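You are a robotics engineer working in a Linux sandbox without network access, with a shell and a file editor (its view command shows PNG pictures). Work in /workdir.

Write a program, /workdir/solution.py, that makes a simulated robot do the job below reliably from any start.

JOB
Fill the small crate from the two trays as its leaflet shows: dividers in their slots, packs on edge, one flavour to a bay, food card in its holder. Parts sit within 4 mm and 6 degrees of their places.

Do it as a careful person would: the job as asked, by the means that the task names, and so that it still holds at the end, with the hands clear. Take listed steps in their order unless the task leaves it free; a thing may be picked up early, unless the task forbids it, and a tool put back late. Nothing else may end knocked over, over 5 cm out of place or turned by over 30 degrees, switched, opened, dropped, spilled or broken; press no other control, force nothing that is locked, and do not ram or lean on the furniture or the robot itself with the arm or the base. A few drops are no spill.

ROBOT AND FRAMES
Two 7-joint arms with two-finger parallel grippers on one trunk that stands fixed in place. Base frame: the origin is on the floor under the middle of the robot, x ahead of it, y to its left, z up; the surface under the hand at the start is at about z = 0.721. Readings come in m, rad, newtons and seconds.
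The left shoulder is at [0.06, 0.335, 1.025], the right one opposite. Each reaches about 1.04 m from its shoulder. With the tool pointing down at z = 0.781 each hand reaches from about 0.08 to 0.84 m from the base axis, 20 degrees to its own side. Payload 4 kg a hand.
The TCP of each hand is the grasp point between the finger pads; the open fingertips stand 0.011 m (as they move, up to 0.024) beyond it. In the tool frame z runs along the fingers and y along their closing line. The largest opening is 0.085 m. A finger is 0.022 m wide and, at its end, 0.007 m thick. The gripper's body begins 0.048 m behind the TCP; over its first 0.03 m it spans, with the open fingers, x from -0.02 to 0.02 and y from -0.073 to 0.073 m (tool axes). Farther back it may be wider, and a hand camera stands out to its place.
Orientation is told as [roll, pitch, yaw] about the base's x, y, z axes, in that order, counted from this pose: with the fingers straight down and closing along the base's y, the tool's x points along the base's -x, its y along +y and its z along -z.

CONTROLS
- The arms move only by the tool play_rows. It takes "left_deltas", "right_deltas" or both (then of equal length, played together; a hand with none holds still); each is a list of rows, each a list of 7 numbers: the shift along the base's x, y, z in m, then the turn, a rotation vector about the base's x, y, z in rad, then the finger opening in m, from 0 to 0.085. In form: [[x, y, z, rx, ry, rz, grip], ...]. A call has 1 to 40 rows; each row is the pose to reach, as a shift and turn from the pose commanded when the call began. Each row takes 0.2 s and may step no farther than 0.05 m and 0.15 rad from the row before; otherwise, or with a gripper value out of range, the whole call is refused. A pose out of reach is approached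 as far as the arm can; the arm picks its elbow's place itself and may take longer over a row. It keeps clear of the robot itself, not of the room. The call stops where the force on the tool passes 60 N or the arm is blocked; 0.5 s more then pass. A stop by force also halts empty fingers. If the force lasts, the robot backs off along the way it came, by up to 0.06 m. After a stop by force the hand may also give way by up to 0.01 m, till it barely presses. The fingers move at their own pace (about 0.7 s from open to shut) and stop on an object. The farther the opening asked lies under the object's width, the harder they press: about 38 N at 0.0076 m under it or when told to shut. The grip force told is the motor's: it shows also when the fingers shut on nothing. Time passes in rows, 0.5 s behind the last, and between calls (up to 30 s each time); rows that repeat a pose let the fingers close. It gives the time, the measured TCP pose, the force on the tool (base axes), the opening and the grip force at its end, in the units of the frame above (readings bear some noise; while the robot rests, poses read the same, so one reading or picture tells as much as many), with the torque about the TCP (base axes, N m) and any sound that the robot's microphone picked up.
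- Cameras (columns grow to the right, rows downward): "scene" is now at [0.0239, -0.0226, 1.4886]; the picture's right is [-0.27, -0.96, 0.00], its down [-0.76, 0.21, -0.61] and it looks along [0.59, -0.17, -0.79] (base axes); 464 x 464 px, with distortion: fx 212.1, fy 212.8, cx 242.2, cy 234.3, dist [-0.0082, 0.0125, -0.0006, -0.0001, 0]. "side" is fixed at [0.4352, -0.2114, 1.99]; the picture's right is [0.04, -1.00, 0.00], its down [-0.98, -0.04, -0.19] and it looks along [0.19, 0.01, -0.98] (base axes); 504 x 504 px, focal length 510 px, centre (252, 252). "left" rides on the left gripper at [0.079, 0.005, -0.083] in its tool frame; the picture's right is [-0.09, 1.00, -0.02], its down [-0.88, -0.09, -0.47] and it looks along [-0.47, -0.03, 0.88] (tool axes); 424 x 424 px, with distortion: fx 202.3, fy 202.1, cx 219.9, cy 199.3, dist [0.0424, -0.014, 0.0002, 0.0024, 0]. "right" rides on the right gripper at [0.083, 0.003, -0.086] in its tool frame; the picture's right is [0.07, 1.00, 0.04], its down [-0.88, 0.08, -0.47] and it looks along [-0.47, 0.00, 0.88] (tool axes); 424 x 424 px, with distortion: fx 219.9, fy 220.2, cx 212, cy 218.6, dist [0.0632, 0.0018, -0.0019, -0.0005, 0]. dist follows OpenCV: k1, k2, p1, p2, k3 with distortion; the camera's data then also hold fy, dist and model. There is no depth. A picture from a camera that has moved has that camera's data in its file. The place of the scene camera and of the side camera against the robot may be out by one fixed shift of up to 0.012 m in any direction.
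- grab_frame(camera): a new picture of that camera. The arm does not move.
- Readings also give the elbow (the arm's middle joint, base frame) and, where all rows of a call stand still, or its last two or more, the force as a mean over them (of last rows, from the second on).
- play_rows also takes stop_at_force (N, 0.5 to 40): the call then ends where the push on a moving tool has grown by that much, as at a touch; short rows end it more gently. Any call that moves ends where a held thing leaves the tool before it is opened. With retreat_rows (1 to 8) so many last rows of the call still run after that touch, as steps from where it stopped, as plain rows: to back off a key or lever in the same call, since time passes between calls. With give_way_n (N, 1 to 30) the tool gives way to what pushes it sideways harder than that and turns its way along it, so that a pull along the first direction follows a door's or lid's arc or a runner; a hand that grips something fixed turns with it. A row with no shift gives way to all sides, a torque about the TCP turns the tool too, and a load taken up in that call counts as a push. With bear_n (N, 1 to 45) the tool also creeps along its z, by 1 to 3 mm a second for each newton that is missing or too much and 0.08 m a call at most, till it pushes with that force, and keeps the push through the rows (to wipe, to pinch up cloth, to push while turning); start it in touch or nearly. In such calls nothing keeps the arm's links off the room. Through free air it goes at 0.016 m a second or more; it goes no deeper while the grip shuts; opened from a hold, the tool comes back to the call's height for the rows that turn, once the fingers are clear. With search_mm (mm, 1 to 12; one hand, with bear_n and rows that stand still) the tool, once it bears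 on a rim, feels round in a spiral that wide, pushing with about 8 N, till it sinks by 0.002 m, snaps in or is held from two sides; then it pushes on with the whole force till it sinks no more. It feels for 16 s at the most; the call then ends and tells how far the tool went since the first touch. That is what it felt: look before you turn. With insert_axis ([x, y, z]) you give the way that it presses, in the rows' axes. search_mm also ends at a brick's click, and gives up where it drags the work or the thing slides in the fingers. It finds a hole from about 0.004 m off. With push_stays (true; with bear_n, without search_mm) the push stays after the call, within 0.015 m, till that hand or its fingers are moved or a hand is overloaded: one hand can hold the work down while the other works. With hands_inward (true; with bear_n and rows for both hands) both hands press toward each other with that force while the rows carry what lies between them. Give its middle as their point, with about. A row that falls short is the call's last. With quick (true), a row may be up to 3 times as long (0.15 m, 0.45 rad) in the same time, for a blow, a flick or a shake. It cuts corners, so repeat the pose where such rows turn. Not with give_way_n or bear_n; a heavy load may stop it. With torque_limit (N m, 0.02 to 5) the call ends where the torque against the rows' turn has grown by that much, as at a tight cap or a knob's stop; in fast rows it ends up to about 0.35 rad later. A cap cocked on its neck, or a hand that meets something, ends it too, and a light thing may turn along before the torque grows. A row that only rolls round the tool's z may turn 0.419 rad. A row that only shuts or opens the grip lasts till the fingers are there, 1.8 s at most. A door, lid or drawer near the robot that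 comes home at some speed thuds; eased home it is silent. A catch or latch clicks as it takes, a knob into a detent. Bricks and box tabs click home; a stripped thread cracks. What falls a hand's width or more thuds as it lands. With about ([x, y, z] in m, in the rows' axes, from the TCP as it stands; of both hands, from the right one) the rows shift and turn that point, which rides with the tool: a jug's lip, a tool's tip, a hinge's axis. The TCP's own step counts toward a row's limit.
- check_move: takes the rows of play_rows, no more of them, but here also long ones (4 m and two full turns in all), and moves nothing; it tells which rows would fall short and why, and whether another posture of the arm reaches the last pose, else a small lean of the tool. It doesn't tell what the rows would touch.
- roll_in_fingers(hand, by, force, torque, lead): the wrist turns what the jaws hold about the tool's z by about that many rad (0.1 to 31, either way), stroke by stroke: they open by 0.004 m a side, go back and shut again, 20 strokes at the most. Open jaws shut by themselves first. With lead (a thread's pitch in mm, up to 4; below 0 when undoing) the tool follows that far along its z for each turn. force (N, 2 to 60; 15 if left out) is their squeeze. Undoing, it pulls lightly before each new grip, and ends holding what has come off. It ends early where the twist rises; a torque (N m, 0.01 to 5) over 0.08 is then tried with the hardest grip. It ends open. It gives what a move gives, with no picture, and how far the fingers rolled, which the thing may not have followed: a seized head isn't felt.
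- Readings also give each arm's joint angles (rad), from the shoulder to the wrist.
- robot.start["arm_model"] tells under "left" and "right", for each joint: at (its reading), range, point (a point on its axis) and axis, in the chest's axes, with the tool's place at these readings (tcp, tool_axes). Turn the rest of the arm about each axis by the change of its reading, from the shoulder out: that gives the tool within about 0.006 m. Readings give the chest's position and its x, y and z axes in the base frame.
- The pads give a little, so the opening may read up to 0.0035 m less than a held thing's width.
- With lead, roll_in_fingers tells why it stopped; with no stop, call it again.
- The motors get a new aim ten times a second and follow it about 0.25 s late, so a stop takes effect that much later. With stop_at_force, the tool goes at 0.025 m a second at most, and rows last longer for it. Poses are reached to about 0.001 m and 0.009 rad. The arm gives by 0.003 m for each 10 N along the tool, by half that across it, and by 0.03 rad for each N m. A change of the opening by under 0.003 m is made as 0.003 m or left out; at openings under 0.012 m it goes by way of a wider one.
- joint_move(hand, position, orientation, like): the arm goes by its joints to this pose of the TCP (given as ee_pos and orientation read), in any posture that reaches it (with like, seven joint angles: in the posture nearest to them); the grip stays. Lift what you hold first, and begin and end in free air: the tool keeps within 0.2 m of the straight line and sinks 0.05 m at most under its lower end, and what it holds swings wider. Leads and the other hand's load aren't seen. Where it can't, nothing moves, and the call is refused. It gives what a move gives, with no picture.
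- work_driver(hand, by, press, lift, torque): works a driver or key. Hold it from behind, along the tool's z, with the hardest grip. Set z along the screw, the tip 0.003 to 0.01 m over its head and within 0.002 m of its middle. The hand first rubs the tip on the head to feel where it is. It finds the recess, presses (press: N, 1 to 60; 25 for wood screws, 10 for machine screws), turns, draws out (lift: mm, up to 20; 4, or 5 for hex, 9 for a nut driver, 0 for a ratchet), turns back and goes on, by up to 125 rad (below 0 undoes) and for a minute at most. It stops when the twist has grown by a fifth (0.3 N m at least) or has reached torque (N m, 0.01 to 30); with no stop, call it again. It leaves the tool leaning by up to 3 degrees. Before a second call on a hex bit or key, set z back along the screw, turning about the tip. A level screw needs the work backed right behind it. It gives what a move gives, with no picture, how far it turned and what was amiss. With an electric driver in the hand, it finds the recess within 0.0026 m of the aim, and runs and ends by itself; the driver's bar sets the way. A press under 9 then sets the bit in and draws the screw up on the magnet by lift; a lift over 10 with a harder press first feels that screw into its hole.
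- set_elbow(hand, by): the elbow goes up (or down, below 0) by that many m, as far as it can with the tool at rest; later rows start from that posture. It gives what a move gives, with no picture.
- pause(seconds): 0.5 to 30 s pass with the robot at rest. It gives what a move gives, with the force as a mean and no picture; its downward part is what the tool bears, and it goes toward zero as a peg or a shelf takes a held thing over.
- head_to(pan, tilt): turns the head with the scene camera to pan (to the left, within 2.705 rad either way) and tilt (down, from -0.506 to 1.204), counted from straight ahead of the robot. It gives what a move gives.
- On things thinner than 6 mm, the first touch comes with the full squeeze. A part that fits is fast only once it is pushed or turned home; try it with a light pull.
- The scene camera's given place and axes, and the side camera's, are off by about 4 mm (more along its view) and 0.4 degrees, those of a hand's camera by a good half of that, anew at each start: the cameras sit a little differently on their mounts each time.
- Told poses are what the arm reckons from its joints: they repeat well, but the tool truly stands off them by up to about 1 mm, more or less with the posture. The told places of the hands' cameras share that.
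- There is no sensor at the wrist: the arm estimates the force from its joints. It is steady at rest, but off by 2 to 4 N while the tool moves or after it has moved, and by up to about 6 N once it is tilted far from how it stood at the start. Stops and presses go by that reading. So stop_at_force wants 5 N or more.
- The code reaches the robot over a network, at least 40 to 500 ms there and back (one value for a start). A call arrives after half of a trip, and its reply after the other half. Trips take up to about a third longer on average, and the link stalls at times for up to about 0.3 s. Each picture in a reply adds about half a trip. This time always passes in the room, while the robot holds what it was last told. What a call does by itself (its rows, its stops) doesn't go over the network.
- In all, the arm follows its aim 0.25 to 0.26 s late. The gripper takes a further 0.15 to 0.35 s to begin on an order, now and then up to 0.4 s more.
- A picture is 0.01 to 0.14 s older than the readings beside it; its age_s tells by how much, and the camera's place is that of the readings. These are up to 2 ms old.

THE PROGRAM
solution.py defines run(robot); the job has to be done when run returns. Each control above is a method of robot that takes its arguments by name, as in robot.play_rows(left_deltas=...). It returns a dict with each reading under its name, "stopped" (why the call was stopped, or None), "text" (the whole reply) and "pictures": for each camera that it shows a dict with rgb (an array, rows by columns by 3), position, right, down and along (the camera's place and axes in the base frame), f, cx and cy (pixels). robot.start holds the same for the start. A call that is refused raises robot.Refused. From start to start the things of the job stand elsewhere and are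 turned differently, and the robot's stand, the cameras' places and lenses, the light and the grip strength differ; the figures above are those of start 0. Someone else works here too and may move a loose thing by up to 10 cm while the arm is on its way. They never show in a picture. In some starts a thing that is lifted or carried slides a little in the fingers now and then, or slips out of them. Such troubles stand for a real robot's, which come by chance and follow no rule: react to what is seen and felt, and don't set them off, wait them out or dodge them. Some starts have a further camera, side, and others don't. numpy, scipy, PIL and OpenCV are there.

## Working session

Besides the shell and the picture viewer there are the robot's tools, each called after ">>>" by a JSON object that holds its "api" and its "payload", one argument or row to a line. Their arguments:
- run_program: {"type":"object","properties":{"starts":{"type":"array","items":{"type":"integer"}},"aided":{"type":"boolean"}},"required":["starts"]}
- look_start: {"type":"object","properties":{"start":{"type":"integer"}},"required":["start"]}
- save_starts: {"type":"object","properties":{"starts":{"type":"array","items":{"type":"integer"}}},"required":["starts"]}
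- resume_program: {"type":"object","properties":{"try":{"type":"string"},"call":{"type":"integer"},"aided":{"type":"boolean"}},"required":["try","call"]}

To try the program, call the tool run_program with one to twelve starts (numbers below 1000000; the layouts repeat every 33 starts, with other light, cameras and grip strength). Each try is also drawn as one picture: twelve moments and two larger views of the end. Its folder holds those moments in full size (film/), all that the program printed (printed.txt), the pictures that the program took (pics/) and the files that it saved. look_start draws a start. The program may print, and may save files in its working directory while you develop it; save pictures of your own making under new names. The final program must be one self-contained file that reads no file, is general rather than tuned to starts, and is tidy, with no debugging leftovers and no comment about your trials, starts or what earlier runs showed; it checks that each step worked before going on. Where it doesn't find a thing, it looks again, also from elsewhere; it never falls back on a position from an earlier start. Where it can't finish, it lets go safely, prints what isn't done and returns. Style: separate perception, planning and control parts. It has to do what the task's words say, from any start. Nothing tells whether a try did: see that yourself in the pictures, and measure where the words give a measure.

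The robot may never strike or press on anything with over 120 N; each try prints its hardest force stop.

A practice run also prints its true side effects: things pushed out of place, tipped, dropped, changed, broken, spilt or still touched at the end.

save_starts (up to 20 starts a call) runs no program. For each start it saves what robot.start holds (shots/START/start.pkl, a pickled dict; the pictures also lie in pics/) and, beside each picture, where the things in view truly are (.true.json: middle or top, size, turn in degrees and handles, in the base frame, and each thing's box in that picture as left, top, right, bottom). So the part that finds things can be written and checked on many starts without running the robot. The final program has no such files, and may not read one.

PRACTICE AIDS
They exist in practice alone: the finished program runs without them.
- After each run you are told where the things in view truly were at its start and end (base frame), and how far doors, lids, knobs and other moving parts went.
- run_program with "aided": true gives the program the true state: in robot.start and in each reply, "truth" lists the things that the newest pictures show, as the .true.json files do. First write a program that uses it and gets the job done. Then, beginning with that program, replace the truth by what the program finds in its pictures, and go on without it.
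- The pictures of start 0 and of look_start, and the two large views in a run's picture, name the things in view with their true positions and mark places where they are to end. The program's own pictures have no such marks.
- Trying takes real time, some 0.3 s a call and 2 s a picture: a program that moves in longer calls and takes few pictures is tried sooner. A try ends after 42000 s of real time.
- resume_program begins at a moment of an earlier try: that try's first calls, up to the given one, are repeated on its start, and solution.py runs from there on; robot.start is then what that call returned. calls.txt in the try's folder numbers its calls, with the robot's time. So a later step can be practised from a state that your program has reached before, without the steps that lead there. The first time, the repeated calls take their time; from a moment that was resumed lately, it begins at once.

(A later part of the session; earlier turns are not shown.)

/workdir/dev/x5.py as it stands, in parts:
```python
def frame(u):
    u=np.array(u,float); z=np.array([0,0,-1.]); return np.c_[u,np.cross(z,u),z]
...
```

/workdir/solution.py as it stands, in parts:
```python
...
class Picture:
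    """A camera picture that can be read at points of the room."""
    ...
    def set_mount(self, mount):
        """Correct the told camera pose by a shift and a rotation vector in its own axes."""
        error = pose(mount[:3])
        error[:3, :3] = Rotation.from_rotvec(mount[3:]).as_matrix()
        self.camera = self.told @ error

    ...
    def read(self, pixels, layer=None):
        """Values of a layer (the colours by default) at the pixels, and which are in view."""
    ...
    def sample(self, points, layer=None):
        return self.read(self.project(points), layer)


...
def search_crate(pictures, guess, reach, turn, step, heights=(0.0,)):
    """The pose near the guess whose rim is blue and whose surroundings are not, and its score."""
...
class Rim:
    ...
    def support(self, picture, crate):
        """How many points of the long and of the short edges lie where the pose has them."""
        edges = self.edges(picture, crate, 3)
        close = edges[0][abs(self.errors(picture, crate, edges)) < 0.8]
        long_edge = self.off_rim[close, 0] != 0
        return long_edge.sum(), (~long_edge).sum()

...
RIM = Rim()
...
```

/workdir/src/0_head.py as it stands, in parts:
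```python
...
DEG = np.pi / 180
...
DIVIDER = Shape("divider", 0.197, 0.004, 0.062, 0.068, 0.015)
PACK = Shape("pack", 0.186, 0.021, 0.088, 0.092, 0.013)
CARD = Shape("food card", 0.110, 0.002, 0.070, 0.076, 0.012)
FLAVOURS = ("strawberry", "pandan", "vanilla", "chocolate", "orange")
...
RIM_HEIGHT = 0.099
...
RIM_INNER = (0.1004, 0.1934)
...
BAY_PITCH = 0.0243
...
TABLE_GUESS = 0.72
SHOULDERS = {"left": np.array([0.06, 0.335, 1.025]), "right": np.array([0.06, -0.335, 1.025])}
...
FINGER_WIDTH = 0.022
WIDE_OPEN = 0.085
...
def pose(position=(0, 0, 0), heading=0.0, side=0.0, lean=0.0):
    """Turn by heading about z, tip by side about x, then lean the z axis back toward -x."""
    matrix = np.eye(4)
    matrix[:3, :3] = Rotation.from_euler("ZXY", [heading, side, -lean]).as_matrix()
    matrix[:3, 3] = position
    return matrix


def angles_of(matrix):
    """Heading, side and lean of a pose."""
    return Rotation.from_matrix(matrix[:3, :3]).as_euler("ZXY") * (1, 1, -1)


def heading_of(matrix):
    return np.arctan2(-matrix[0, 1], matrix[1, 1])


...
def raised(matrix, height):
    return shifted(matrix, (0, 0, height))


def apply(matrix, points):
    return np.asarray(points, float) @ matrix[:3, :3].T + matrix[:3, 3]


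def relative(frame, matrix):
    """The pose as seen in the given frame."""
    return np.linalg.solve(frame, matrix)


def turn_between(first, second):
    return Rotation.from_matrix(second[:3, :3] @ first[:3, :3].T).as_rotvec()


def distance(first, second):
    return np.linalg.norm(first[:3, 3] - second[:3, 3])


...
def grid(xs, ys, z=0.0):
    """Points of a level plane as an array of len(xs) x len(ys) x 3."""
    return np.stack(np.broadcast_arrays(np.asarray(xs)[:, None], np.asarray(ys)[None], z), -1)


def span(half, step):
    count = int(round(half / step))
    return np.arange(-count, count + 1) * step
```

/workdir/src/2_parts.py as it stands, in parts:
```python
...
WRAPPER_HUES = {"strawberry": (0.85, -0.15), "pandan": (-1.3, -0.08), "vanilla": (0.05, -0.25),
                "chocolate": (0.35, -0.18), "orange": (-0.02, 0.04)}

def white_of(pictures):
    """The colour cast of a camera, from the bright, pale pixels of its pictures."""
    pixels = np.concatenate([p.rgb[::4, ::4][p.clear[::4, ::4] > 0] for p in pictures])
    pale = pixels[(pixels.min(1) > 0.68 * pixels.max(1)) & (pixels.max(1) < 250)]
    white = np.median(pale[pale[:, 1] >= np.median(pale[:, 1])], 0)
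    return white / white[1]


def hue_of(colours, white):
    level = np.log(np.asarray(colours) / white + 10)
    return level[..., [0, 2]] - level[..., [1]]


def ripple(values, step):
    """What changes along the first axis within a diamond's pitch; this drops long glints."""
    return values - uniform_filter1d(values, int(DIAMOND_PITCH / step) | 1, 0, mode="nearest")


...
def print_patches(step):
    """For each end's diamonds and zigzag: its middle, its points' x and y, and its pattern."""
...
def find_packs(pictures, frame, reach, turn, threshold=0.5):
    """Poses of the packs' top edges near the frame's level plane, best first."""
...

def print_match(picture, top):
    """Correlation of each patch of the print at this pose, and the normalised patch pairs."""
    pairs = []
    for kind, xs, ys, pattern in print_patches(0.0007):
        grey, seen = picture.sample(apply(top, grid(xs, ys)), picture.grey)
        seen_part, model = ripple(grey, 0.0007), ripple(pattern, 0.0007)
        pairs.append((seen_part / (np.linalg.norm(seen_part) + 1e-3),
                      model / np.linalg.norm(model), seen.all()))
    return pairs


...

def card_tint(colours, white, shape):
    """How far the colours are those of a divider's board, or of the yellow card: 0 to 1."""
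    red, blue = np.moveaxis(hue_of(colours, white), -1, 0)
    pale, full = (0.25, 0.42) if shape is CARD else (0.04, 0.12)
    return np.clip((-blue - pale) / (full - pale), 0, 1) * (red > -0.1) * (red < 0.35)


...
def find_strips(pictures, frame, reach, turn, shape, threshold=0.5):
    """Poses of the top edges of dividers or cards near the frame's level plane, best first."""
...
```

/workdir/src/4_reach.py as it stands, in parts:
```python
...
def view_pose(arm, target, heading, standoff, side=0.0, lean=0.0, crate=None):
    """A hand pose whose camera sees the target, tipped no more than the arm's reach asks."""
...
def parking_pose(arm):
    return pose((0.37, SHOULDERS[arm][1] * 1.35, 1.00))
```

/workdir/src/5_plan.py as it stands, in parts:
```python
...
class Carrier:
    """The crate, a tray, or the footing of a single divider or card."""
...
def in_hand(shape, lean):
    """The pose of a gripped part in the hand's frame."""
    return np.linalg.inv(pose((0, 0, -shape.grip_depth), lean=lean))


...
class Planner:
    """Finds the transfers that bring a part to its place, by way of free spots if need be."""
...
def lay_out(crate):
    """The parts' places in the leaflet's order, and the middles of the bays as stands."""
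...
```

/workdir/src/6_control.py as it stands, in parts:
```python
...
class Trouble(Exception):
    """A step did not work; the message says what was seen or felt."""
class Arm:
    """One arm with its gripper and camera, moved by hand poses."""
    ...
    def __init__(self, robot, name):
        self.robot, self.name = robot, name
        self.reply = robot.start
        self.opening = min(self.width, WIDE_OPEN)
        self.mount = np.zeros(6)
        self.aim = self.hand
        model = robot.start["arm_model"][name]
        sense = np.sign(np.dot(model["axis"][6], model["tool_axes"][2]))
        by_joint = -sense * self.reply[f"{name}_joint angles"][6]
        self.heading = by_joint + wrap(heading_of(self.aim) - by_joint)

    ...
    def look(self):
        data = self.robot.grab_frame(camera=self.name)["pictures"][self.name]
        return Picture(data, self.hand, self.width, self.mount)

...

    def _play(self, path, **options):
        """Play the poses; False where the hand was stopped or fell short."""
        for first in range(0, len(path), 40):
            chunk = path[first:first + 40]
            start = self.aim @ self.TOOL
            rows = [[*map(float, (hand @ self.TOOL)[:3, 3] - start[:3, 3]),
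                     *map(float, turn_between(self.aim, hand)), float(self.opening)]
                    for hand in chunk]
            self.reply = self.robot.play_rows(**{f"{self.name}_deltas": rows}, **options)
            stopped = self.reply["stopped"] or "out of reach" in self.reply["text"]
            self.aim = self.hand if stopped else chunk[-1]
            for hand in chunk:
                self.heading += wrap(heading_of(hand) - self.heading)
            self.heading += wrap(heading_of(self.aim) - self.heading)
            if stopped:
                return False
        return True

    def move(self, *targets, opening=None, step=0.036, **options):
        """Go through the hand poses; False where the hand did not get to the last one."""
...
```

View /workdir/v/a.png

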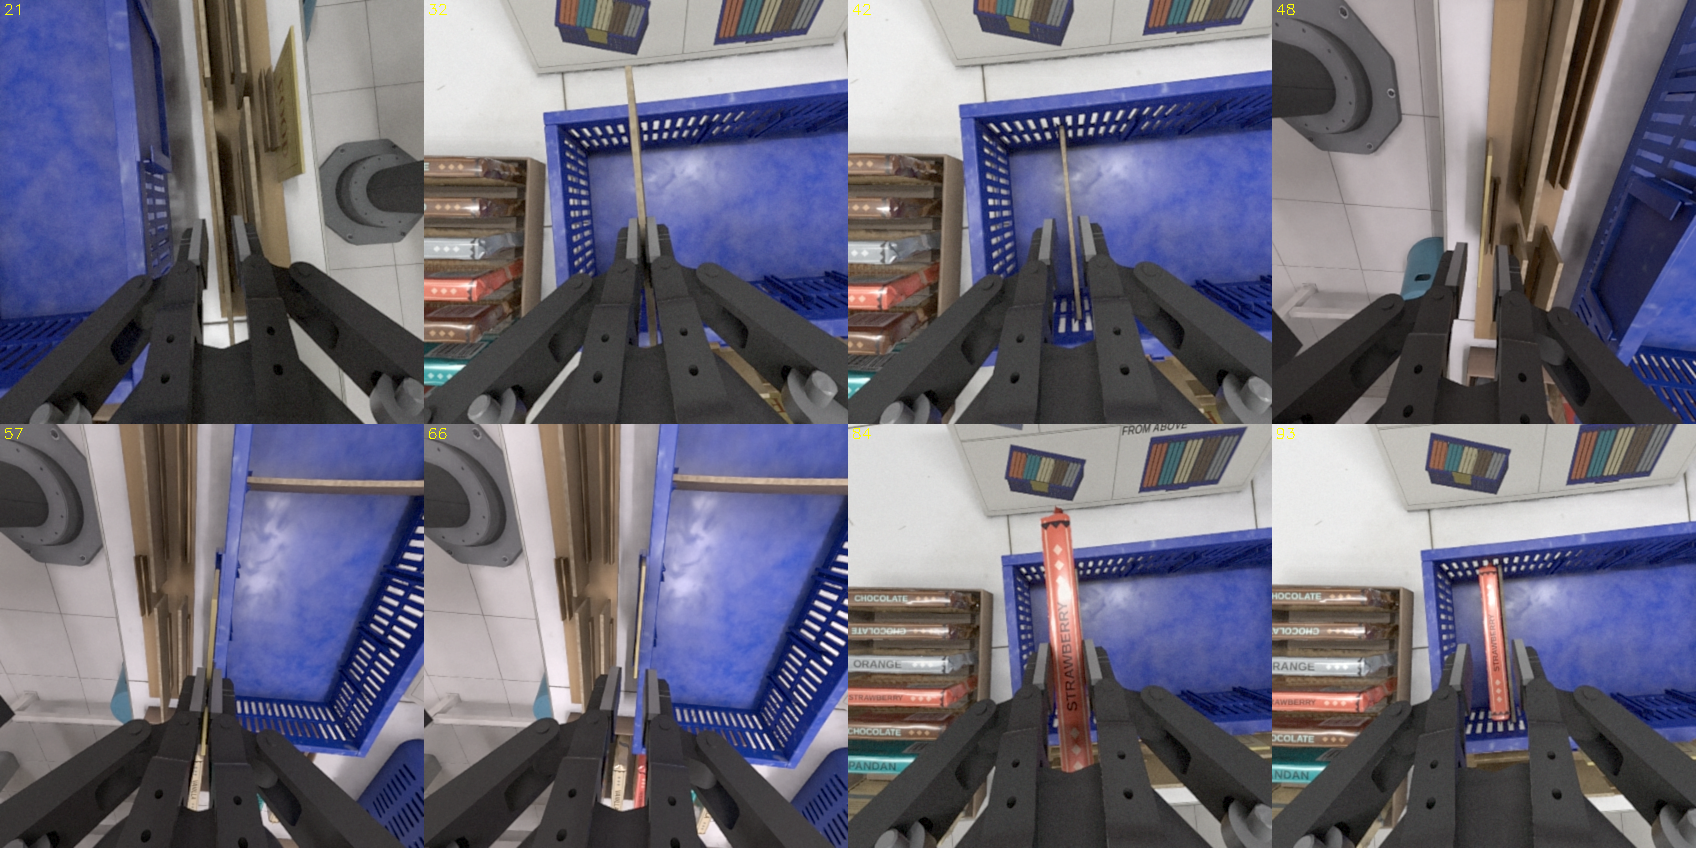

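```bash
cd /workdir && python - <<'E'
s=open('src/2_parts.py').read()
a=s.index('def print_match'); b=s.index('def card_tint')
s=s[:a]+'''class Print:
    """Compares a pack's print, patch by patch, with what a picture shows at a pose."""

    STEP = 0.0007

    def __init__(self):
        patches = print_patches(self.STEP)
        self.points = np.concatenate([grid(xs, ys).reshape(-1, 3) for _, xs, ys, _ in patches])
        self.cuts = np.cumsum([pattern.size for *_, pattern in patches])[:-1]
        models = [ripple(pattern, self.STEP) for *_, pattern in patches]
        self.models = [model / np.linalg.norm(model) for model in models]

    def match(self, picture, top):
        """The correlation of each patch (diamonds, zigzag, diamonds, zigzag); NaN if hidden."""
        grey, seen = picture.sample(apply(top, self.points), picture.grey)
        matches = []
        for values, visible, model in zip(np.split(grey, self.cuts), np.split(seen, self.cuts),
                                          self.models):
            detail = ripple(values.reshape(model.shape), self.STEP)
            matches.append((detail * model).sum() / (np.linalg.norm(detail) + 0.004 * model.size ** 0.5)
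                           if visible.all() else np.nan)
        return np.array(matches)

    def score(self, pictures, top, used=True):
        matches = np.array([self.match(picture, top) for picture in pictures])
        used = used & ~np.isnan(matches) if used is True else used
        sums = np.where(used, np.nan_to_num(matches), 0).sum(0)
        weight = 0.7 * used[:, ::2].sum() + 0.3 * used[:, 1::2].sum()
        return (0.7 * abs(sums[::2].sum()) + 0.3 * sums[1::2].sum()) / max(weight, 0.7)

    def fit(self, pictures, top, free):
        """The best pose nearby and its score; free picks from x, y, z, heading, side, lean."""
        used = ~np.isnan([self.match(picture, top) for picture in pictures])

        def moved(values):
            change = np.zeros(6)
            change[list(free)] = values
            return top @ pose(change[:3] * 0.001, *(change[3:] * DEG))

        def cost(values):
            return 0.0004 * values @ values - self.score(pictures, moved(values), used)

        simplex = np.r_[np.zeros((1, len(free))), np.eye(len(free))]
        best = minimize(cost, simplex[0], method="Nelder-Mead",
                        options=dict(initial_simplex=simplex, xatol=0.05, fatol=1e-3)).x
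        return moved(best), self.score(pictures, moved(best), used)


PRINT = Print()
ON_THE_LEVEL, IN_THE_FINGERS = (0, 1, 3), (0, 1, 2, 3, 5)


def flavour_misfits(pictures, top):
    """How ill the wrapper's colour and the shade of its diamonds suit each flavour."""
    xs = np.r_[0.036:0.076:0.002]
    points = apply(top, grid(np.r_[-xs, xs], (-0.0045, 0.0045)))
    samples = [(picture.sample(points), picture.white) for picture in pictures]
    colours = np.concatenate([colour[seen] / white for (colour, seen), white in samples])
    plain = colours[colours.min(1) <= np.percentile(colours.min(1), 60)]
    hue = np.median(hue_of(plain, 1), 0)
    dark = np.nansum([PRINT.match(picture, top)[::2] for picture in pictures]) < 0
    return np.array([np.hypot(*(hue - WRAPPER_HUES[flavour])) + 0.5 * (dark != (flavour == "vanilla"))
                     for flavour in FLAVOURS])


def name_flavours(misfits, wanted):
    """Share the wanted flavours out among the packs seen; None for a pack that is left over."""
    columns = [FLAVOURS.index(flavour) for flavour in wanted]
    names = [None] * len(misfits)
    for row, column in zip(*linear_sum_assignment(np.reshape(misfits, (-1, 5))[:, columns])):
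        names[row] = wanted[column]
    return names


'''+s[b:]
s+='''def strip_end_costs(picture, top, shape, shifts):
    """For each shift along its length: how ill the far end of a thin part's top edge fits."""
    xs = shape.length / 2 + np.arange(shifts[0] - 0.02, shifts[-1] + 0.006, shifts[1] - shifts[0])
    known = xs < shape.length / 2 + shifts[0]
    flank = shape.thickness / 2 + 0.002

    def levels(y):
        colours = picture.sample(apply(top, grid(xs, (y - flank, y, y + flank))))[0]
        level = np.log(colours + 15)
        return np.moveaxis(level - 0.6 * level.mean(-1, keepdims=True), 1, 0)

    def yellowness(y):
        left, middle, right = levels(y)[:, known]
        return (2 * middle - left - right).mean(0) @ (1, 1, -1.5)

    left, middle, right = levels(max(span(0.002, 0.00025), key=yellowness))
    own = np.linalg.norm(middle - np.median(middle[known], 0), axis=1)
    behind = np.min([np.linalg.norm(middle - left * share - right * (1 - share), axis=1)
                     for share in np.linspace(0, 1, 5)], 0)
    costs = np.cumsum(own - behind)
    return np.interp(shape.length / 2 + shifts, xs + (xs[1] - xs[0]) / 2, costs)


def rigid_fit(before, after):
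    """The level motion that takes the ends of the first top edges nearest to the second's."""
    ends = [(0.08, 0, 0), (-0.08, 0, 0)]
    old = np.concatenate([apply(top, ends) for top in before])[:, :2]
    new = np.concatenate([apply(facing(top, like), ends) for top, like in zip(after, before)])[:, :2]
    turn = np.angle(np.vdot((old - old.mean(0)) @ (1, 1j), (new - new.mean(0)) @ (1, 1j)))
    return pose((*new.mean(0), 0), turn) @ pose((*-old.mean(0), 0))


'''
open('src/2_parts.py','w').write(s)
s=open('src/0_head.py').read()
s=s.replace('''def turn_between(''','''def facing(top, like):
    """The part's pose, end for end if that brings it nearer to the other."""
    return top if top[:3, 0] @ like[:3, 0] >= 0 else top @ pose(heading=np.pi)


def turn_between(''')
open('src/0_head.py','w').write(s)
s=open('src/4_reach.py').read()
s=s.replace("pose((0.37, SHOULDERS[arm][1] * 1.35, 1.00))","pose((0.32, SHOULDERS[arm][1] * 1.5, 1.02))")
open('src/4_reach.py','w').write(s)
s=open('src/6_control.py').read()
s=s.replace("        self.mount = np.zeros(6)\n","        self.mount, self.white = np.zeros(6), np.ones(3)\n").replace("self.width, self.mount)","self.width, self.mount, self.white)")
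s+='''    def set_opening(self, opening):
        self.opening = opening
        return self._play([self.aim] * 5)

    def travel(self, target, height, opening=None):
        """Go to the pose, crossing over at this height at least."""
        corners = [raised(hand, height - hand[2, 3]) for hand in (self.aim, target)
                   if hand[2, 3] < height - 0.004]
        return self.move(*corners, target, opening=opening)


class Arms:
    """Both arms; one works while the other waits out of the way."""

    def __init__(self, robot):
        self.arms = {name: Arm(robot, name) for name in SHOULDERS}
        self.height = TABLE_GUESS + 0.16

    def use(self, name):
        self.park(*(other for other in self.arms if other != name))
        return self.arms[name]

    def park(self, *names):
        for name in names or self.arms:
            if distance(self.arms[name].aim, parking_pose(name)) > 0.01:
                self.arms[name].travel(parking_pose(name), self.height)


'''
s=s.replace("**options)\n\n\n    def set_opening","**options)\n\n    def set_opening")
open('src/6_control.py','w').write(s)
E
cat > src/7_survey.py <<'E'
# ======================================================================================
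# Keeping track of the work
# ======================================================================================

# Views for the left arm, mirrored for the right: the x and y aimed at in the crate's frame, the
# heading, the height of the fingertips over the rim and the lean, with angles in degrees.
CRATE_VIEWS = ((0, 0.03, 0, 0.16, 0), (0, 0.10, 0, 0.10, 25), (0, 0.10, 55, 0.08, 0),
               (0, 0.10, -45, 0.09, 0), (0, 0.08, -90, 0.14, 20), (0, 0.12, -90, 0.10, -10))
RACK_VIEWS = ((-0.125, 0.04, -90, 0.09, 0), (-0.255, 0.04, -90, 0.09, 0), (-0.19, 0.06, 0, 0.11, 0))
TRAY_VIEWS = ((-0.10, 0.36, -90, 0.17, 0), (0.02, 0.37, -90, 0.15, 0))
SIDES = {"left": 1, "right": -1}


class Bench:
    """Where the crate and the parts are, kept up to date by the cameras."""

    def __init__(self, robot, arms):
        self.robot, self.arms = robot, arms
        self.crate = Carrier(pose((0.68, 0, TABLE_GUESS)))
        self.places, self.stands = lay_out(self.crate)
        self.trays, self.singles = {}, []

    @property
    def stock(self):
        return [spot for carrier in [*self.trays.values(), *self.singles] for spot in carrier.spots]

    def missing(self, shape):
        return [place.wants for place in self.places if place.shape is shape and not place.holds]

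    def views(self, name, table):
        arm, crate, side = self.arms.use(name), self.crate.frame, SIDES[name]
        pictures = []
        for x, y, heading, standoff, lean in table:
            hand = view_pose(name, apply(crate, (x, y * side, RIM_HEIGHT)),
                             heading_of(crate) + heading * side * DEG, standoff, 0, lean * DEG, crate)
            if hand is not None:
                arm.travel(hand, self.arms.height, WIDE_OPEN)
                pictures.append(arm.look())
        return pictures

    def spot_crate(self):
        """The crate's rough pose from the head, which turns if it does not see it."""
        for head in (None, (0.0, 0.9), (0.5, 0.9), (-0.5, 0.9)):
            if head:
                self.robot.head_to(pan=head[0], tilt=head[1])
            scene = [Picture(self.robot.grab_frame(camera="scene")["pictures"]["scene"])]
            crate, _ = search_crate(scene, pose((0.68, 0, self.crate.frame[2, 3])), (0.25, 0.42),
                                    30 * DEG, 0.016)
            crate, score = search_crate(scene, crate, (0.03, 0.03), 6 * DEG, 0.004)
            if score > 0.45:
                return crate
        raise Trouble("the small crate is not to be seen")

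    def survey(self):
        """Look at everything, calibrating the hands' cameras on the crate's rim."""
        self.arms.park()
        self.crate.frame = self.spot_crate()
        seen = {name: [self.views(name, table) for table in (CRATE_VIEWS, RACK_VIEWS, TRAY_VIEWS)]
                for name in SIDES}
        groups = [seen[name][0] for name in SIDES]
        crate, _ = search_crate(sum(groups, []), self.crate.frame, (0.028, 0.028), 3 * DEG, 0.004,
                                span(0.016, 0.004))
        self.crate.frame, mounts = RIM.fit(groups, crate, calibrate=True, free_height=True)
        self.arms.height = self.crate.frame[2, 3] + RIM_HEIGHT + 0.035
        for name, mount in zip(SIDES, mounts):
            arm, pictures = self.arms.arms[name], sum(seen[name], [])
            arm.mount, arm.white = mount, white_of(pictures)
            for picture in pictures:
                picture.set_mount(mount)
                picture.white = arm.white
        self.find_thin_parts(seen["left"][1] + seen["right"][1])
        self.find_tray_packs({name: seen[name][2] for name in SIDES})

    def find_thin_parts(self, pictures):
        self.singles = []
        for shape in (CARD, DIVIDER):
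            level = self.crate.frame @ pose((-0.195, 0, shape.rest_top), np.pi / 2)
            found = [top for _, top in find_strips(pictures, level, (0.16, 0.07), 9 * DEG, shape, 0.3)
                     if all(abs(relative(other.frame, top)[1, 3]) > 0.006
                            or distance(other.frame, top) > 0.1 for other in self.singles)]
            for top in found[:len(self.missing(shape))]:
                self.singles.append(Carrier(top))
                self.singles[-1].add(np.eye(4), shape, holds=shape.name)

    def find_tray_packs(self, pictures):
        found = []
        for name, side in SIDES.items():
            level = self.crate.frame @ pose((-0.06, 0.36 * side, PACK.rest_top), np.pi / 2)
            for _, top in find_packs(pictures[name], level, (0.11, 0.22), 16 * DEG):
                top = PRINT.fit(pictures[name], top, ON_THE_LEVEL)[0]
                found.append((name, top, flavour_misfits(pictures[name], top)))
        flavours = name_flavours([misfits for *_, misfits in found], self.missing(PACK))
        for name in SIDES:
            packs = sorted(((top, flavour) for (side, top, _), flavour in zip(found, flavours)
                            if side == name and flavour),
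                           key=lambda pack: relative(self.crate.frame, pack[0])[0, 3])
            tray = self.trays[name] = Carrier(packs[len(packs) // 2][0], is_tray=True)
            for top, flavour in packs:
                tray.add(relative(tray.frame, top), PACK, holds=flavour,
                         nearer=tray.spots[-1] if tray.spots else None)

    def follow_crate(self, picture):
        """Refit the crate to a hand's picture; False where its rim is not seen where it was."""
        crate = RIM.fit([[picture]], self.crate.frame, windows=(6, 3, 2))[0]
        along, across = RIM.support(picture, crate)
        if along < 25 or across < 12:
            return False
        self.crate.frame = crate
        return True

    def follow_tray(self, picture, tray):
        """Refit a tray to the packs in a hand's picture, and give those packs' own poses."""
        spots = [spot for spot in tray.spots if spot.holds]
        seen = {}
        for _, top in find_packs([picture], tray.frame, (0.025, 0.19), 4 * DEG):
            spot = min(spots, key=lambda spot: distance(spot.top, top), default=None)
            if spot and abs(relative(spot.top, top)[1, 3]) < 0.016:
                seen[spot] = facing(PRINT.fit([picture], top, ON_THE_LEVEL)[0], spot.top)
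        if seen:
            tray.frame = rigid_fit([spot.top for spot in seen], seen.values()) @ tray.frame
        return seen

    def locate(self, picture, spot):
        """The pose of the part at this spot, or None where the picture does not show it."""
        if spot.carrier.is_tray:
            return self.follow_tray(picture, spot.carrier).get(spot)
        if spot.shape is PACK:
            found = find_packs([picture], spot.top, (0.012, 0.011), 4 * DEG)
            return PRINT.fit([picture], found[0][1], ON_THE_LEVEL)[0] if found else None
        found = find_strips([picture], spot.top, (0.002, 0.007), 2.4 * DEG, spot.shape, 0.2)
        return found[0][1] if found else None


E
cat > src/8_job.py <<'E'
# ======================================================================================
# Control: taking and setting down
# ======================================================================================

Openings = namedtuple("Openings", "astride tipping gripping releasing")
OPENINGS = {DIVIDER: Openings(0.016, 0.016, 0.0, 0.014), CARD: Openings(0.016, 0.016, 0.0, 0.014),
            PACK: Openings(0.032, 0.027, 0.018, 0.026)}
TOUCH = 8


class Handler:
    """Carries out one transfer, checking each step by camera, force and finger opening."""

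    def __init__(self, bench, transfer):
        self.bench, self.transfer = bench, transfer
        self.arm = bench.arms.use(transfer.arm)
        self.shape = transfer.source.shape
        self.openings = OPENINGS[self.shape]
        self.held = None

    def stations(self, top, way):
        return stations(top, self.shape, self.transfer.lean, way, self.bench.crate.frame)

    def need(self, worked, doing):
        if not worked:
            raise Trouble(f"{doing}: {self.arm.reply['stopped'] or 'out of reach'}")

    def take(self):
        arm, source, way = self.arm, self.transfer.source, self.transfer.pick
        self.need(arm.travel(self.stations(source.top, way).above, self.bench.arms.height,
                             self.openings.astride + 0.005 * abs(way.side)), "going to a part")
        top = self.bench.locate(arm.look(), source)
        if top is None:
            raise Trouble(f"the {self.shape.name} is not where it stood")
        at = self.stations(top, way)
        self.need(arm.move(at.above, at.astride, step=0.005, stop_at_force=TOUCH + 2), "reaching down")
        if way.tilt:
            self.need(arm.move(at.gripping, opening=self.openings.tipping, step=0.003,
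                               stop_at_force=TOUCH + 2), "tipping a pack")
        arm.set_opening(self.openings.gripping)
        self.held = in_hand(self.shape, self.transfer.lean)
        source.holds, self.kind = None, source.holds
        self.need(arm.move(at.drawn, at.lifted, step=0.012), "lifting")

    def measure_held(self, picture):
        top = self.arm.hand @ self.held
        if self.shape is PACK:
            top, score = PRINT.fit([picture], top, IN_THE_FINGERS)
        else:
            shifts = span(0.014, 0.00025)
            top = top @ pose((shifts[strip_end_costs(picture, top, self.shape, shifts).argmin()], 0, 0))
        return relative(self.arm.hand, top)

    def release_height(self):
        """How far over its rest a pack is let go, so that the fingers clear what stands by."""
        target = self.transfer.target
        if target.wants not in FLAVOURS:
            return 0.002 if self.shape is PACK else 0.0
        by_wall = abs(target.local[1, 3]) > RIM_INNER[1] - BAY_PITCH
        corner = self.shape.grip_depth + FINGER_WIDTH / 2 * np.sin(self.transfer.lean)
        return corner + 0.002 + by_wall * (RIM_HEIGHT - target.local[2, 3])

    def put(self):
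        arm, target, way = self.arm, self.transfer.target, self.transfer.place
        self.need(arm.move(self.stations(target.top, way).lifted), "carrying")
        picture = arm.look()
        if target.carrier.is_tray:
            self.bench.follow_tray(picture, target.carrier)
        elif not self.bench.follow_crate(picture):
            print("crate not seen")
        measured = self.measure_held(picture)
        if self.shape is not PACK:
            self.held = measured
        correction = in_hand(self.shape, self.transfer.lean) @ np.linalg.inv(self.held)
        at = self.stations(target.top, way)
        down = raised(at.gripping @ correction, self.release_height())
        arm.move(at.lifted @ correction, step=0.005)
        self.need(arm.move(down, step=0.005, stop_at_force=TOUCH)
                  or distance(arm.hand, down) < 0.003, "lowering")
        self.measure_held(arm.look())
        arm.set_opening(self.openings.releasing if target.wants else self.openings.astride)
        target.holds, self.held = self.kind, None
        arm.move(raised(at.above, 0.02), step=0.012)
        picture = arm.look()
        if not target.carrier.is_tray:
            self.bench.follow_crate(picture)
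        self.bench.locate(picture, target)


# ======================================================================================
# The job
# ======================================================================================

def fill_crate(bench):
    bench.survey()
    for place in bench.places:
        stands = bench.stands[FLAVOURS.index(place.wants) + 1:] if place.shape is PACK else []
        route = Planner(bench.crate.frame).route(place, bench.stock, stands)
        if route is None:
            raise Trouble(f"no {place.wants} within reach")
        for transfer in route:
            handler = Handler(bench, transfer)
            handler.take()
            handler.put()


def run(robot):
    arms = Arms(robot)
    bench = Bench(robot, arms)
    try:
        fill_crate(bench)
    except Trouble as trouble:
        print(f"Not done: {trouble}")
    arms.park()
E
cat > dev/spy.py <<'E'


# ---- development logging ----
import pickle as _pk, traceback as _tb, time as _time
_LOG=[]; _STATE={}
def _un(p):
    d={k:v for k,v in p.__dict__.items() if k!='grey'}; d['rgb']=d['rgb'].astype(np.uint8); d['clear']=np.packbits(d['clear']>.5); return d
def _v(m): return '%.1f %.1f %.1f|%.1f %.1f %.1f'%(*(m[:3,3]*1e3),*(angles_of(m)/DEG))
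def _note(*a): _STATE['f'].write(' '.join(str(x) for x in a)+'\n'); _STATE['f'].flush()
def _ttop(t):
    h={'card divider':.031,'food card':.035}.get(t['name'],.044)
    return pose(np.array(t['centre'])+[0,0,h],t['yaw']*DEG)
def _true(top):
    T=[t for t in _STATE.get('truth') or [] if 'crate' not in t['name']]
    if not T: return ''
    t=min(T,key=lambda t:distance(_ttop(t),top))
    if distance(_ttop(t),top)>.02: return ''
    return ' TRUE %s %s t%s'%(t['name'][:4],_v(relative(top,facing(_ttop(t),top))),t.get('tilt'))
class _Spy:
    def __init__(s,r): s._r=r; s.start=r.start; s.Refused=r.Refused; s.n=0
    def __getattr__(s,k):
        f=getattr(s._r,k)
        def g(**kw):
            r=f(**kw); s.n+=1; _STATE['call']=s.n
            if 'time' in r: _STATE['time']=r['time']
            if r.get('truth'): _STATE['truth']=r['truth']
            if k=='play_rows':
                h='left' if 'left_deltas' in kw else 'right'
                odd=[l for l in r['text'].split('\n') if any(w in l for w in('reach','sound','thud','left the','slid'))]
                if r['stopped'] or odd: _note('  !',s.n,h,'t',r['time'],r['stopped'],odd,r[h+'_contact_force'])
            return r
        return g
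def _wrap(cls,name,after):
    f=getattr(cls,name)
    def g(self,*a,**k):
        r=f(self,*a,**k); after(self,r,*a,**k); return r
    setattr(cls,name,g)
def _look(self,p):
    b=_STATE.get('bench'); p.index=len(_LOG)
    _LOG.append(dict(p=_un(p),arm=self.name,time=_STATE.get('time'),call=_STATE['call'],truth=_STATE.get('truth'),crate=b.crate.frame.copy(),width=self.width,squeeze=self.squeeze,tag=_STATE.get('tag')))
_wrap(Arm,'look',_look)
_wrap(Bench,'__init__',lambda s,r,*a:_STATE.update(bench=s))
def _survey(s,r,*a):
    _note('survey t',_STATE['time'],'crate',_v(s.crate.frame),*[np.r_[a.mount[:3]*1e3,a.mount[3:]/DEG].round(1) for a in s.arms.arms.values()])
    for sp in s.stock: _note('   ',sp.holds,_v(relative(s.crate.frame,sp.top)),_true(sp.top))
_wrap(Bench,'survey',_survey)
def _handler(s,r,b,t):
    _STATE['tag']=(t.source.holds,t.lean,t.source.top.copy(),t.target.top.copy())
    _note('T call',_STATE['call'],'t',_STATE['time'],t.source.holds,t.arm,'lean',round(t.lean/DEG),np.round(np.array(t.pick)/DEG),np.round(np.array(t.place)/DEG),(relative(b.crate.frame,t.source.top)[:2,3]*1e3).round(),'>',(relative(b.crate.frame,t.target.top)[:2,3]*1e3).round())
_wrap(Handler,'__init__',_handler)
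_wrap(Bench,'locate',lambda s,r,p,sp:_note('  locate #%d'%p.index,'NONE' if r is None else _v(relative(sp.top,facing(r,sp.top)))+_true(r)))
_wrap(Handler,'measure_held',lambda s,r,p,*a:_note('  held #%d'%p.index,'NONE' if r is None else _v(relative(in_hand(s.shape,s.transfer.lean),r))+' w %.1f f %.0f'%(s.arm.width*1e3,s.arm.squeeze)+_true(s.arm.hand@r)))
_fc=Bench.follow_crate
def _follow(s,p):
    c=s.crate.frame; r=_fc(s,p); _note('  crate #%d'%p.index,r,_v(relative(c,s.crate.frame)),*RIM.support(p,s.crate.frame)); return r
Bench.follow_crate=_follow
_run=run
def run(robot):
    _STATE['f']=open('notes.txt','w'); _STATE['call']=0
    try: _run(_Spy(robot))
    except Exception: print(_tb.format_exc()[-900:])
    _note('end t',_STATE.get('time'),'cpu',_time.process_time())
    _pk.dump(_LOG,open('log.pkl','wb'))
E
cat > mk.sh <<'E'
#!/bin/sh
cd /workdir; cat src/*.py > solution.py
[ "$1" = final ] || cat dev/spy.py >> solution.py
python -c "import solution" && wc -l solution.py
E
chmod +x mk.sh; ./mk.sh
```

```text
1176 solution.py
```

>>> {"api": "run_program", "payload": {
  "starts": [4,7],
  "aided": true
}}

```text
start 4: the program ran to its end; ended at 232 s after 99 calls; force stops 0; side effects: order divider is still touched; picture: runs/010_start4/film.png
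truly, at the start (base frame, m): small blue crate middle [0.603, 0.103, 0.766], turned -76.0 degrees; card divider middle [0.425, 0.169, 0.753], turned -76.0 degrees; card divider middle [0.479, -0.04, 0.753], turned 104.0 degrees; card divider middle [0.397, 0.162, 0.753], turned -76.0 degrees; card divider middle [0.45, -0.048, 0.753], turned 104.0 degrees; food card middle [0.395, 0.05, 0.757], turned 104.0 degrees; vanilla tray pack middle [0.32, 0.409, 0.764], turned -79.0 degrees; strawberry tray pack middle [0.36, 0.417, 0.764], turned -79.0 degrees; pandan tray pack middle [0.399, 0.425, 0.764], turned -79.0 degrees; chocolate tray pack middle [0.438, 0.432, 0.764], turned -79.0 degrees; strawberry tray pack middle [0.478, 0.44, 0.764], turned -79.0 degrees; orange tray pack middle [0.517, 0.447, 0.764], turned -79.0 degrees; vanilla tray pack middle [0.687, -0.221, 0.764], turned 110.0 degrees; pandan tray pack middle [0.574, -0.262, 0.764], turned -70.0 degrees; chocolate tray pack middle [0.649, -0.235, 0.764], turned 110.0 degrees; pandan tray pack middle [0.724, -0.208, 0.764], turned 110.0 degrees
truly, at the end (base frame, m): small blue crate middle [0.507, 0.035, 0.766], turned -72.0 degrees; card divider middle [0.499, 0.073, 0.751], turned -162.0 degrees; card divider middle [0.332, -0.502, 1.007], turned -1.0 degrees; card divider middle [0.474, 0.147, 0.751], turned -162.0 degrees; card divider middle [0.524, -0.001, 0.751], turned -162.0 degrees; food card middle [0.331, 0.028, 0.757], turned 108.0 degrees; vanilla tray pack middle [0.32, 0.409, 0.764], turned -79.0 degrees; strawberry tray pack middle [0.36, 0.417, 0.764], turned -79.0 degrees; pandan tray pack middle [0.399, 0.425, 0.764], turned -79.0 degrees; chocolate tray pack middle [0.438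, 0.432, 0.764], turned -79.0 degrees; strawberry tray pack middle [0.478, 0.44, 0.764], turned -79.0 degrees; orange tray pack middle [0.517, 0.447, 0.764], turned -79.0 degrees; vanilla tray pack middle [0.687, -0.222, 0.764], turned 109.0 degrees; pandan tray pack middle [0.574, -0.262, 0.764], turned -71.0 degrees; chocolate tray pack middle [0.649, -0.235, 0.764], turned 110.0 degrees; pandan tray pack middle [0.725, -0.209, 0.764], turned 110.0 degrees
Not done: lowering: stopped in row 15 (right hand): the force on the tool changed by as much as was asked; the commanded pose now lies on the row's line, as far along as the tool got

start 7: the program ran to its end; ended at 139 s after 59 calls; force stops 0; side effects: order divider is still touched; picture: runs/010_start7/film.png
truly, at the start (base frame, m): small blue crate middle [0.658, 0.058, 0.77], turned -86.0 degrees; card divider middle [0.492, 0.154, 0.757], turned -85.0 degrees; card divider middle [0.512, -0.062, 0.757], turned 95.0 degrees; card divider middle [0.464, 0.151, 0.757], turned -85.0 degrees; card divider middle [0.483, -0.064, 0.757], turned 95.0 degrees; food card middle [0.445, 0.041, 0.761], turned 95.0 degrees; vanilla tray pack middle [0.436, 0.389, 0.768], turned -86.0 degrees; strawberry tray pack middle [0.476, 0.392, 0.768], turned -86.0 degrees; pandan tray pack middle [0.516, 0.394, 0.768], turned -86.0 degrees; chocolate tray pack middle [0.556, 0.397, 0.768], turned -86.0 degrees; strawberry tray pack middle [0.595, 0.4, 0.768], turned -86.0 degrees; orange tray pack middle [0.635, 0.402, 0.768], turned -86.0 degrees; vanilla tray pack middle [0.715, 0.408, 0.768], turned 94.0 degrees; pandan tray pack middle [0.594, -0.285, 0.768], turned 94.0 degrees; chocolate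 tray pack middle [0.675, 0.405, 0.768], turned -86.0 degrees; pandan tray pack middle [0.474, -0.292, 0.768], turned 94.0 degrees
truly, at the end (base frame, m): small blue crate middle [0.66, 0.059, 0.77], turned -87.0 degrees; card divider middle [0.493, 0.154, 0.757], turned -85.0 degrees; card divider middle [0.512, -0.062, 0.757], turned 95.0 degrees; card divider middle [0.361, 0.503, 1.034], turned 180.0 degrees; card divider middle [0.484, -0.064, 0.757], turned 95.0 degrees; food card middle [0.445, 0.041, 0.761], turned 95.0 degrees; vanilla tray pack middle [0.436, 0.389, 0.768], turned -86.0 degrees; strawberry tray pack middle [0.476, 0.392, 0.768], turned -86.0 degrees; pandan tray pack middle [0.516, 0.394, 0.768], turned -86.0 degrees; chocolate tray pack middle [0.556, 0.397, 0.768], turned -86.0 degrees; strawberry tray pack middle [0.595, 0.4, 0.768], turned -86.0 degrees; orange tray pack middle [0.635, 0.402, 0.768], turned -86.0 degrees; vanilla tray pack middle [0.715, 0.408, 0.768], turned 94.0 degrees; pandan tray pack middle [0.594, -0.285, 0.768], turned 94.0 degrees; chocolate tray pack middle [0.675, 0.405, 0.768], turned -86.0 degrees; pandan tray pack middle [0.474, -0.292, 0.768], turned 94.0 degrees
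Not done: lowering: stopped in row 20 (left hand): the force on the tool changed by as much as was asked; the commanded pose now lies on the row's line, as far along as the tool got
```

```bash
cd /workdir; cat runs/010_start4/notes.txt runs/010_start7/notes.txt | cut -c1-260
```

```text
survey t 92.7 crate 607.2 104.2 715.5|14.4 0.0 -0.0 [ 2.5  2.8 -0.5 -0.1  0.3  0. ] [ 3.9 -0.4 -2.7 -0.1  0.  -0.2]
    vanilla -202.4 367.2 92.0|86.4 0.0 -0.0  TRUE vani -0.6 0.0 0.5|0.2 0.0 -0.0 t0
    strawberry -162.6 364.7 92.0|86.4 0.0 -0.0  TRUE stra -0.3 -0.8 0.5|0.2 0.0 -0.0 t0
    pandan -122.5 362.3 92.0|86.5 0.0 -0.0  TRUE pand 0.2 -0.5 0.5|0.1 0.0 -0.0 t0
    chocolate -82.7 359.8 92.0|86.4 0.0 -0.0  TRUE choc -0.3 -0.2 0.5|0.2 0.0 -0.0 t0
    strawberry -42.9 357.4 92.0|86.5 0.0 -0.0  TRUE stra 0.0 -1.1 0.5|0.2 0.0 -0.0 t0
    orange -3.0 355.0 92.0|86.6 0.0 -0.0  TRUE oran -0.5 -0.8 0.5|0.0 0.0 -0.0 t0
    orange 37.2 352.9 92.0|86.8 0.0 -0.0 
    strawberry 77.1 349.7 92.0|86.8 0.0 -0.0 
    chocolate -203.5 -354.8 92.0|95.2 0.0 -0.0 
    orange -163.4 -351.4 92.0|95.4 0.0 -0.0 
    pandan -123.8 -346.7 92.0|94.8 0.0 -0.0  TRUE pand 0.2 -0.6 0.5|0.8 0.0 -0.0 t0
    vanilla -83.9 -343.8 92.0|95.5 0.0 -0.0 
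    chocolate -43.9 -339.5 92.0|95.4 0.0 -0.0  TRUE choc 0.5 -0.1 0.5|0.2 0.0 -0.0 t0
    vanilla -4.0 -335.5 92.0|95.1 0.0 -0.0  TRUE vani 0.6 -0.5 0.5|0.5 0.0 -0.0 t0
    pandan 35.7 -332.3 92.0|95.5 0.0 -0.0  TRUE pand 0.9 0.0 0.5|0.1 0.0 -0.0 t0
    food card -217.0 -4.0 76.0|90.0 0.0 -0.0  TRUE food 4.2 2.1 0.5|-0.4 0.0 -0.0 t0
    divider -161.0 106.0 68.0|90.0 0.0 -0.0  TRUE card 2.0 -0.6 0.5|-0.4 0.0 -0.0 t0
    divider -160.5 -110.0 68.0|90.0 0.0 -0.0  TRUE card 2.2 -0.5 0.5|-0.4 0.0 -0.0 t0
    divider -189.5 106.0 68.0|90.0 0.0 -0.0  TRUE card 2.2 -0.2 0.5|-0.4 0.0 -0.0 t0
    divider -189.5 -106.0 68.0|90.0 0.0 -0.0  TRUE card -2.4 0.6 0.5|-0.4 0.0 -0.0 t0
T call 49 t 108.8 divider left lean 0 [ 0. -0. -0. -0.] [ 0. -0. -0. -0.] [-189.  106.] > [  0. 117.]
  locate #22 2.0 0.5 0.0|0.0 0.0 -0.0 TRUE card 0.2 -0.7 0.5|-0.4 0.0 -0.0 t0
  crate #23 True 0.4 -0.1 -0.0|0.0 0.0 -0.0 65 57
  held #23 -0.2 -0.0 -0.0|0.0 0.0 0.0 w 4.1 f 25 TRUE card 0.3 0.2 0.3|0.5 0.0 -0.3 t0
  held #24 -0.7 0.0 -0.0|0.0 0.0 0.0 w 4.1 f 25 TRUE card 1.4 0.2 0.5|0.5 0.0 -0.3 t0
  crate #25 True -0.3 0.2 -0.0|0.0 0.0 -0.0 44 46
  locate #25 -2.0 0.0 0.0|0.0 0.0 -0.0 TRUE card 1.7 -0.6 0.6|0.6 0.0 -0.0 t0
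T call 62 t 138.2 divider left lean 0 [ 0. -0. -0. -0.] [ 0. -0. -0. -0.] [-161.  106.] > [ 0. 39.]
  locate #26 2.0 0.5 0.0|0.0 0.0 -0.0 TRUE card 0.3 -0.1 0.5|0.6 0.0 -0.0 t0
  crate #27 True 0.2 -0.0 -0.0|-0.0 0.0 -0.0 77 28
  held #27 -0.0 0.0 -0.0|-0.0 0.0 0.0 w 4.1 f 25 TRUE card 0.9 0.2 -0.5|0.3 -0.2 -0.0 t0
  held #28 -0.5 -0.0 -0.0|-0.0 0.0 0.0 w 4.1 f 26 TRUE card 0.9 0.1 0.3|0.4 -0.2 -0.0 t0
  crate #29 False -0.0 -0.0 0.0|-0.0 0.0 -0.0 41 0
  locate #29 -2.0 -0.0 0.0|-0.0 0.0 -0.0 TRUE card 2.2 -0.2 0.6|-0.4 0.0 -0.0 t0
T call 75 t 168.0 divider left lean 0 [180.   0.   0.   0.] [ 0. -0. -0. -0.] [-190. -106.] > [ -0. -39.]
  locate #30 -0.0 0.5 0.0|0.6 0.0 -0.0 TRUE card -2.4 0.2 0.5|0.0 0.0 -0.0 t0
  crate #31 True -0.1 -0.0 -0.0|0.0 0.0 -0.0 78 29
  held #31 0.8 -0.0 0.0|0.0 0.0 0.0 w 4.1 f 24 TRUE card 0.2 -0.5 0.6|-0.1 0.0 0.1 t0
  held #32 1.3 -0.0 0.0|0.0 0.0 0.0 w 4.1 f 25 TRUE card 0.8 -0.7 0.4|0.4 -0.0 0.1 t0
  crate #33 False 0.0 0.0 0.0|-0.0 0.0 -0.0 40 0
  locate #33 -2.0 -0.0 0.0|-0.0 0.0 -0.0 TRUE card 2.7 -0.8 0.6|0.6 0.0 -0.0 t0
T call 89 t 203.2 divider right lean 0 [ 0. -0. -0. -0.] [0. 0. 0. 0.] [-161. -110.] > [   0. -117.]
  locate #34 0.0 -0.0 0.0|0.6 0.0 -0.0 TRUE card 2.4 0.5 0.5|0.0 0.0 -0.0 t0
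  crate #35 True 0.4 -0.4 -0.0|-0.1 0.0 -0.0 79 56
  held #35 0.7 0.0 -0.0|0.0 0.0 0.0 w 4.1 f 25 TRUE card 1.6 0.4 -3.7|0.3 -0.1 -0.1 t0
  ! 98 right t 226.1 stopped in row 15 (right hand): the force on the tool changed by as much as was asked; the commanded pose now lies on the row's line, as far along as the tool got [] [0.3, -1.3, 0.0]
end t 231.6 cpu 12.609138121
survey t 94.1 crate 662.2 58.3 719.1|4.0 0.0 -0.0 [ 3.5  1.4  3.5  0.2  0.2 -0. ] [ 0.7  0.2 -2.4  0.1 -0.  -0.2]
    vanilla -203.3 345.2 92.0|90.1 0.0 -0.0  TRUE vani 0.6 -0.9 0.9|-0.1 0.0 -0.0 t0
    strawberry -163.4 345.2 92.0|89.9 0.0 -0.0  TRUE stra 0.8 -1.2 0.9|0.1 0.0 -0.0 t0
    pandan -123.5 345.2 92.0|89.8 0.0 -0.0  TRUE pand -0.0 -1.3 0.9|0.1 0.0 -0.0 t0
    chocolate -83.6 345.1 92.0|89.9 0.0 -0.0  TRUE choc 0.2 -1.5 0.9|0.1 0.0 -0.0 t0
    strawberry -43.6 345.0 92.0|89.8 0.0 -0.0  TRUE stra 0.6 -0.6 0.9|0.1 0.0 -0.0 t0
    orange -3.4 345.2 92.0|90.2 0.0 -0.0  TRUE oran -0.4 -0.5 0.9|-0.2 0.0 -0.0 t0
    chocolate 36.4 345.2 92.0|89.8 0.0 -0.0  TRUE choc -0.2 -0.8 0.9|0.1 0.0 -0.0 t0
    vanilla 76.8 345.0 92.0|90.1 0.0 -0.0  TRUE vani 0.2 -0.5 0.9|-0.1 0.0 -0.0 t0
    pandan -211.7 -337.9 92.0|89.7 0.0 -0.0  TRUE pand 1.8 0.7 0.9|0.3 0.0 -0.0 t0
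    orange -171.6 -338.2 92.0|89.7 0.0 -0.0 
    orange -132.0 -338.3 92.0|89.8 0.0 -0.0 
    pandan -91.8 -338.6 92.0|89.8 0.0 -0.0  TRUE pand 1.0 0.4 0.9|0.2 0.0 -0.0 t0
    strawberry -52.4 -338.7 92.0|89.9 0.0 -0.0 
    vanilla -12.3 -338.9 92.0|89.7 0.0 -0.0 
    chocolate 27.9 -339.1 92.0|90.0 0.0 -0.0 
    food card -216.4 -6.4 76.0|91.2 0.0 -0.0  TRUE food 4.6 1.4 0.9|-0.2 0.0 -0.0 t0
    divider -158.1 -108.9 68.0|91.8 0.0 -0.0  TRUE card -0.5 0.2 0.9|-0.8 0.0 -0.0 t0
    divider -186.1 -113.8 68.0|91.2 0.0 -0.0  TRUE card 4.5 1.1 0.9|-0.2 0.0 -0.0 t0
    divider -163.8 110.7 68.0|91.2 0.0 -0.0  TRUE card -3.2 -0.7 0.9|-0.2 0.0 -0.0 t0
    divider -191.2 70.2 68.0|91.8 0.0 -0.0 
T call 49 t 110.0 divider left lean 0 [ 0. -0. -0. -0.] [ 0. -0. -0. -0.] [-191.   70.] > [ -0. 117.]
  locate #22 -2.0 -0.5 0.0|-0.6 0.0 -0.0
  crate #23 True 0.1 -0.1 -0.0|-0.0 0.0 -0.0 72 64
  held #23 6.0 0.0 -0.0|0.0 0.0 -0.0 w 4.1 f 22
  ! 58 left t 134.1 stopped in row 20 (left hand): the force on the tool changed by as much as was asked; the commanded pose now lies on the row's line, as far along as the tool got [] [-0.4, -0.6, 2.2]
end t 138.9 cpu 11.912065101
```

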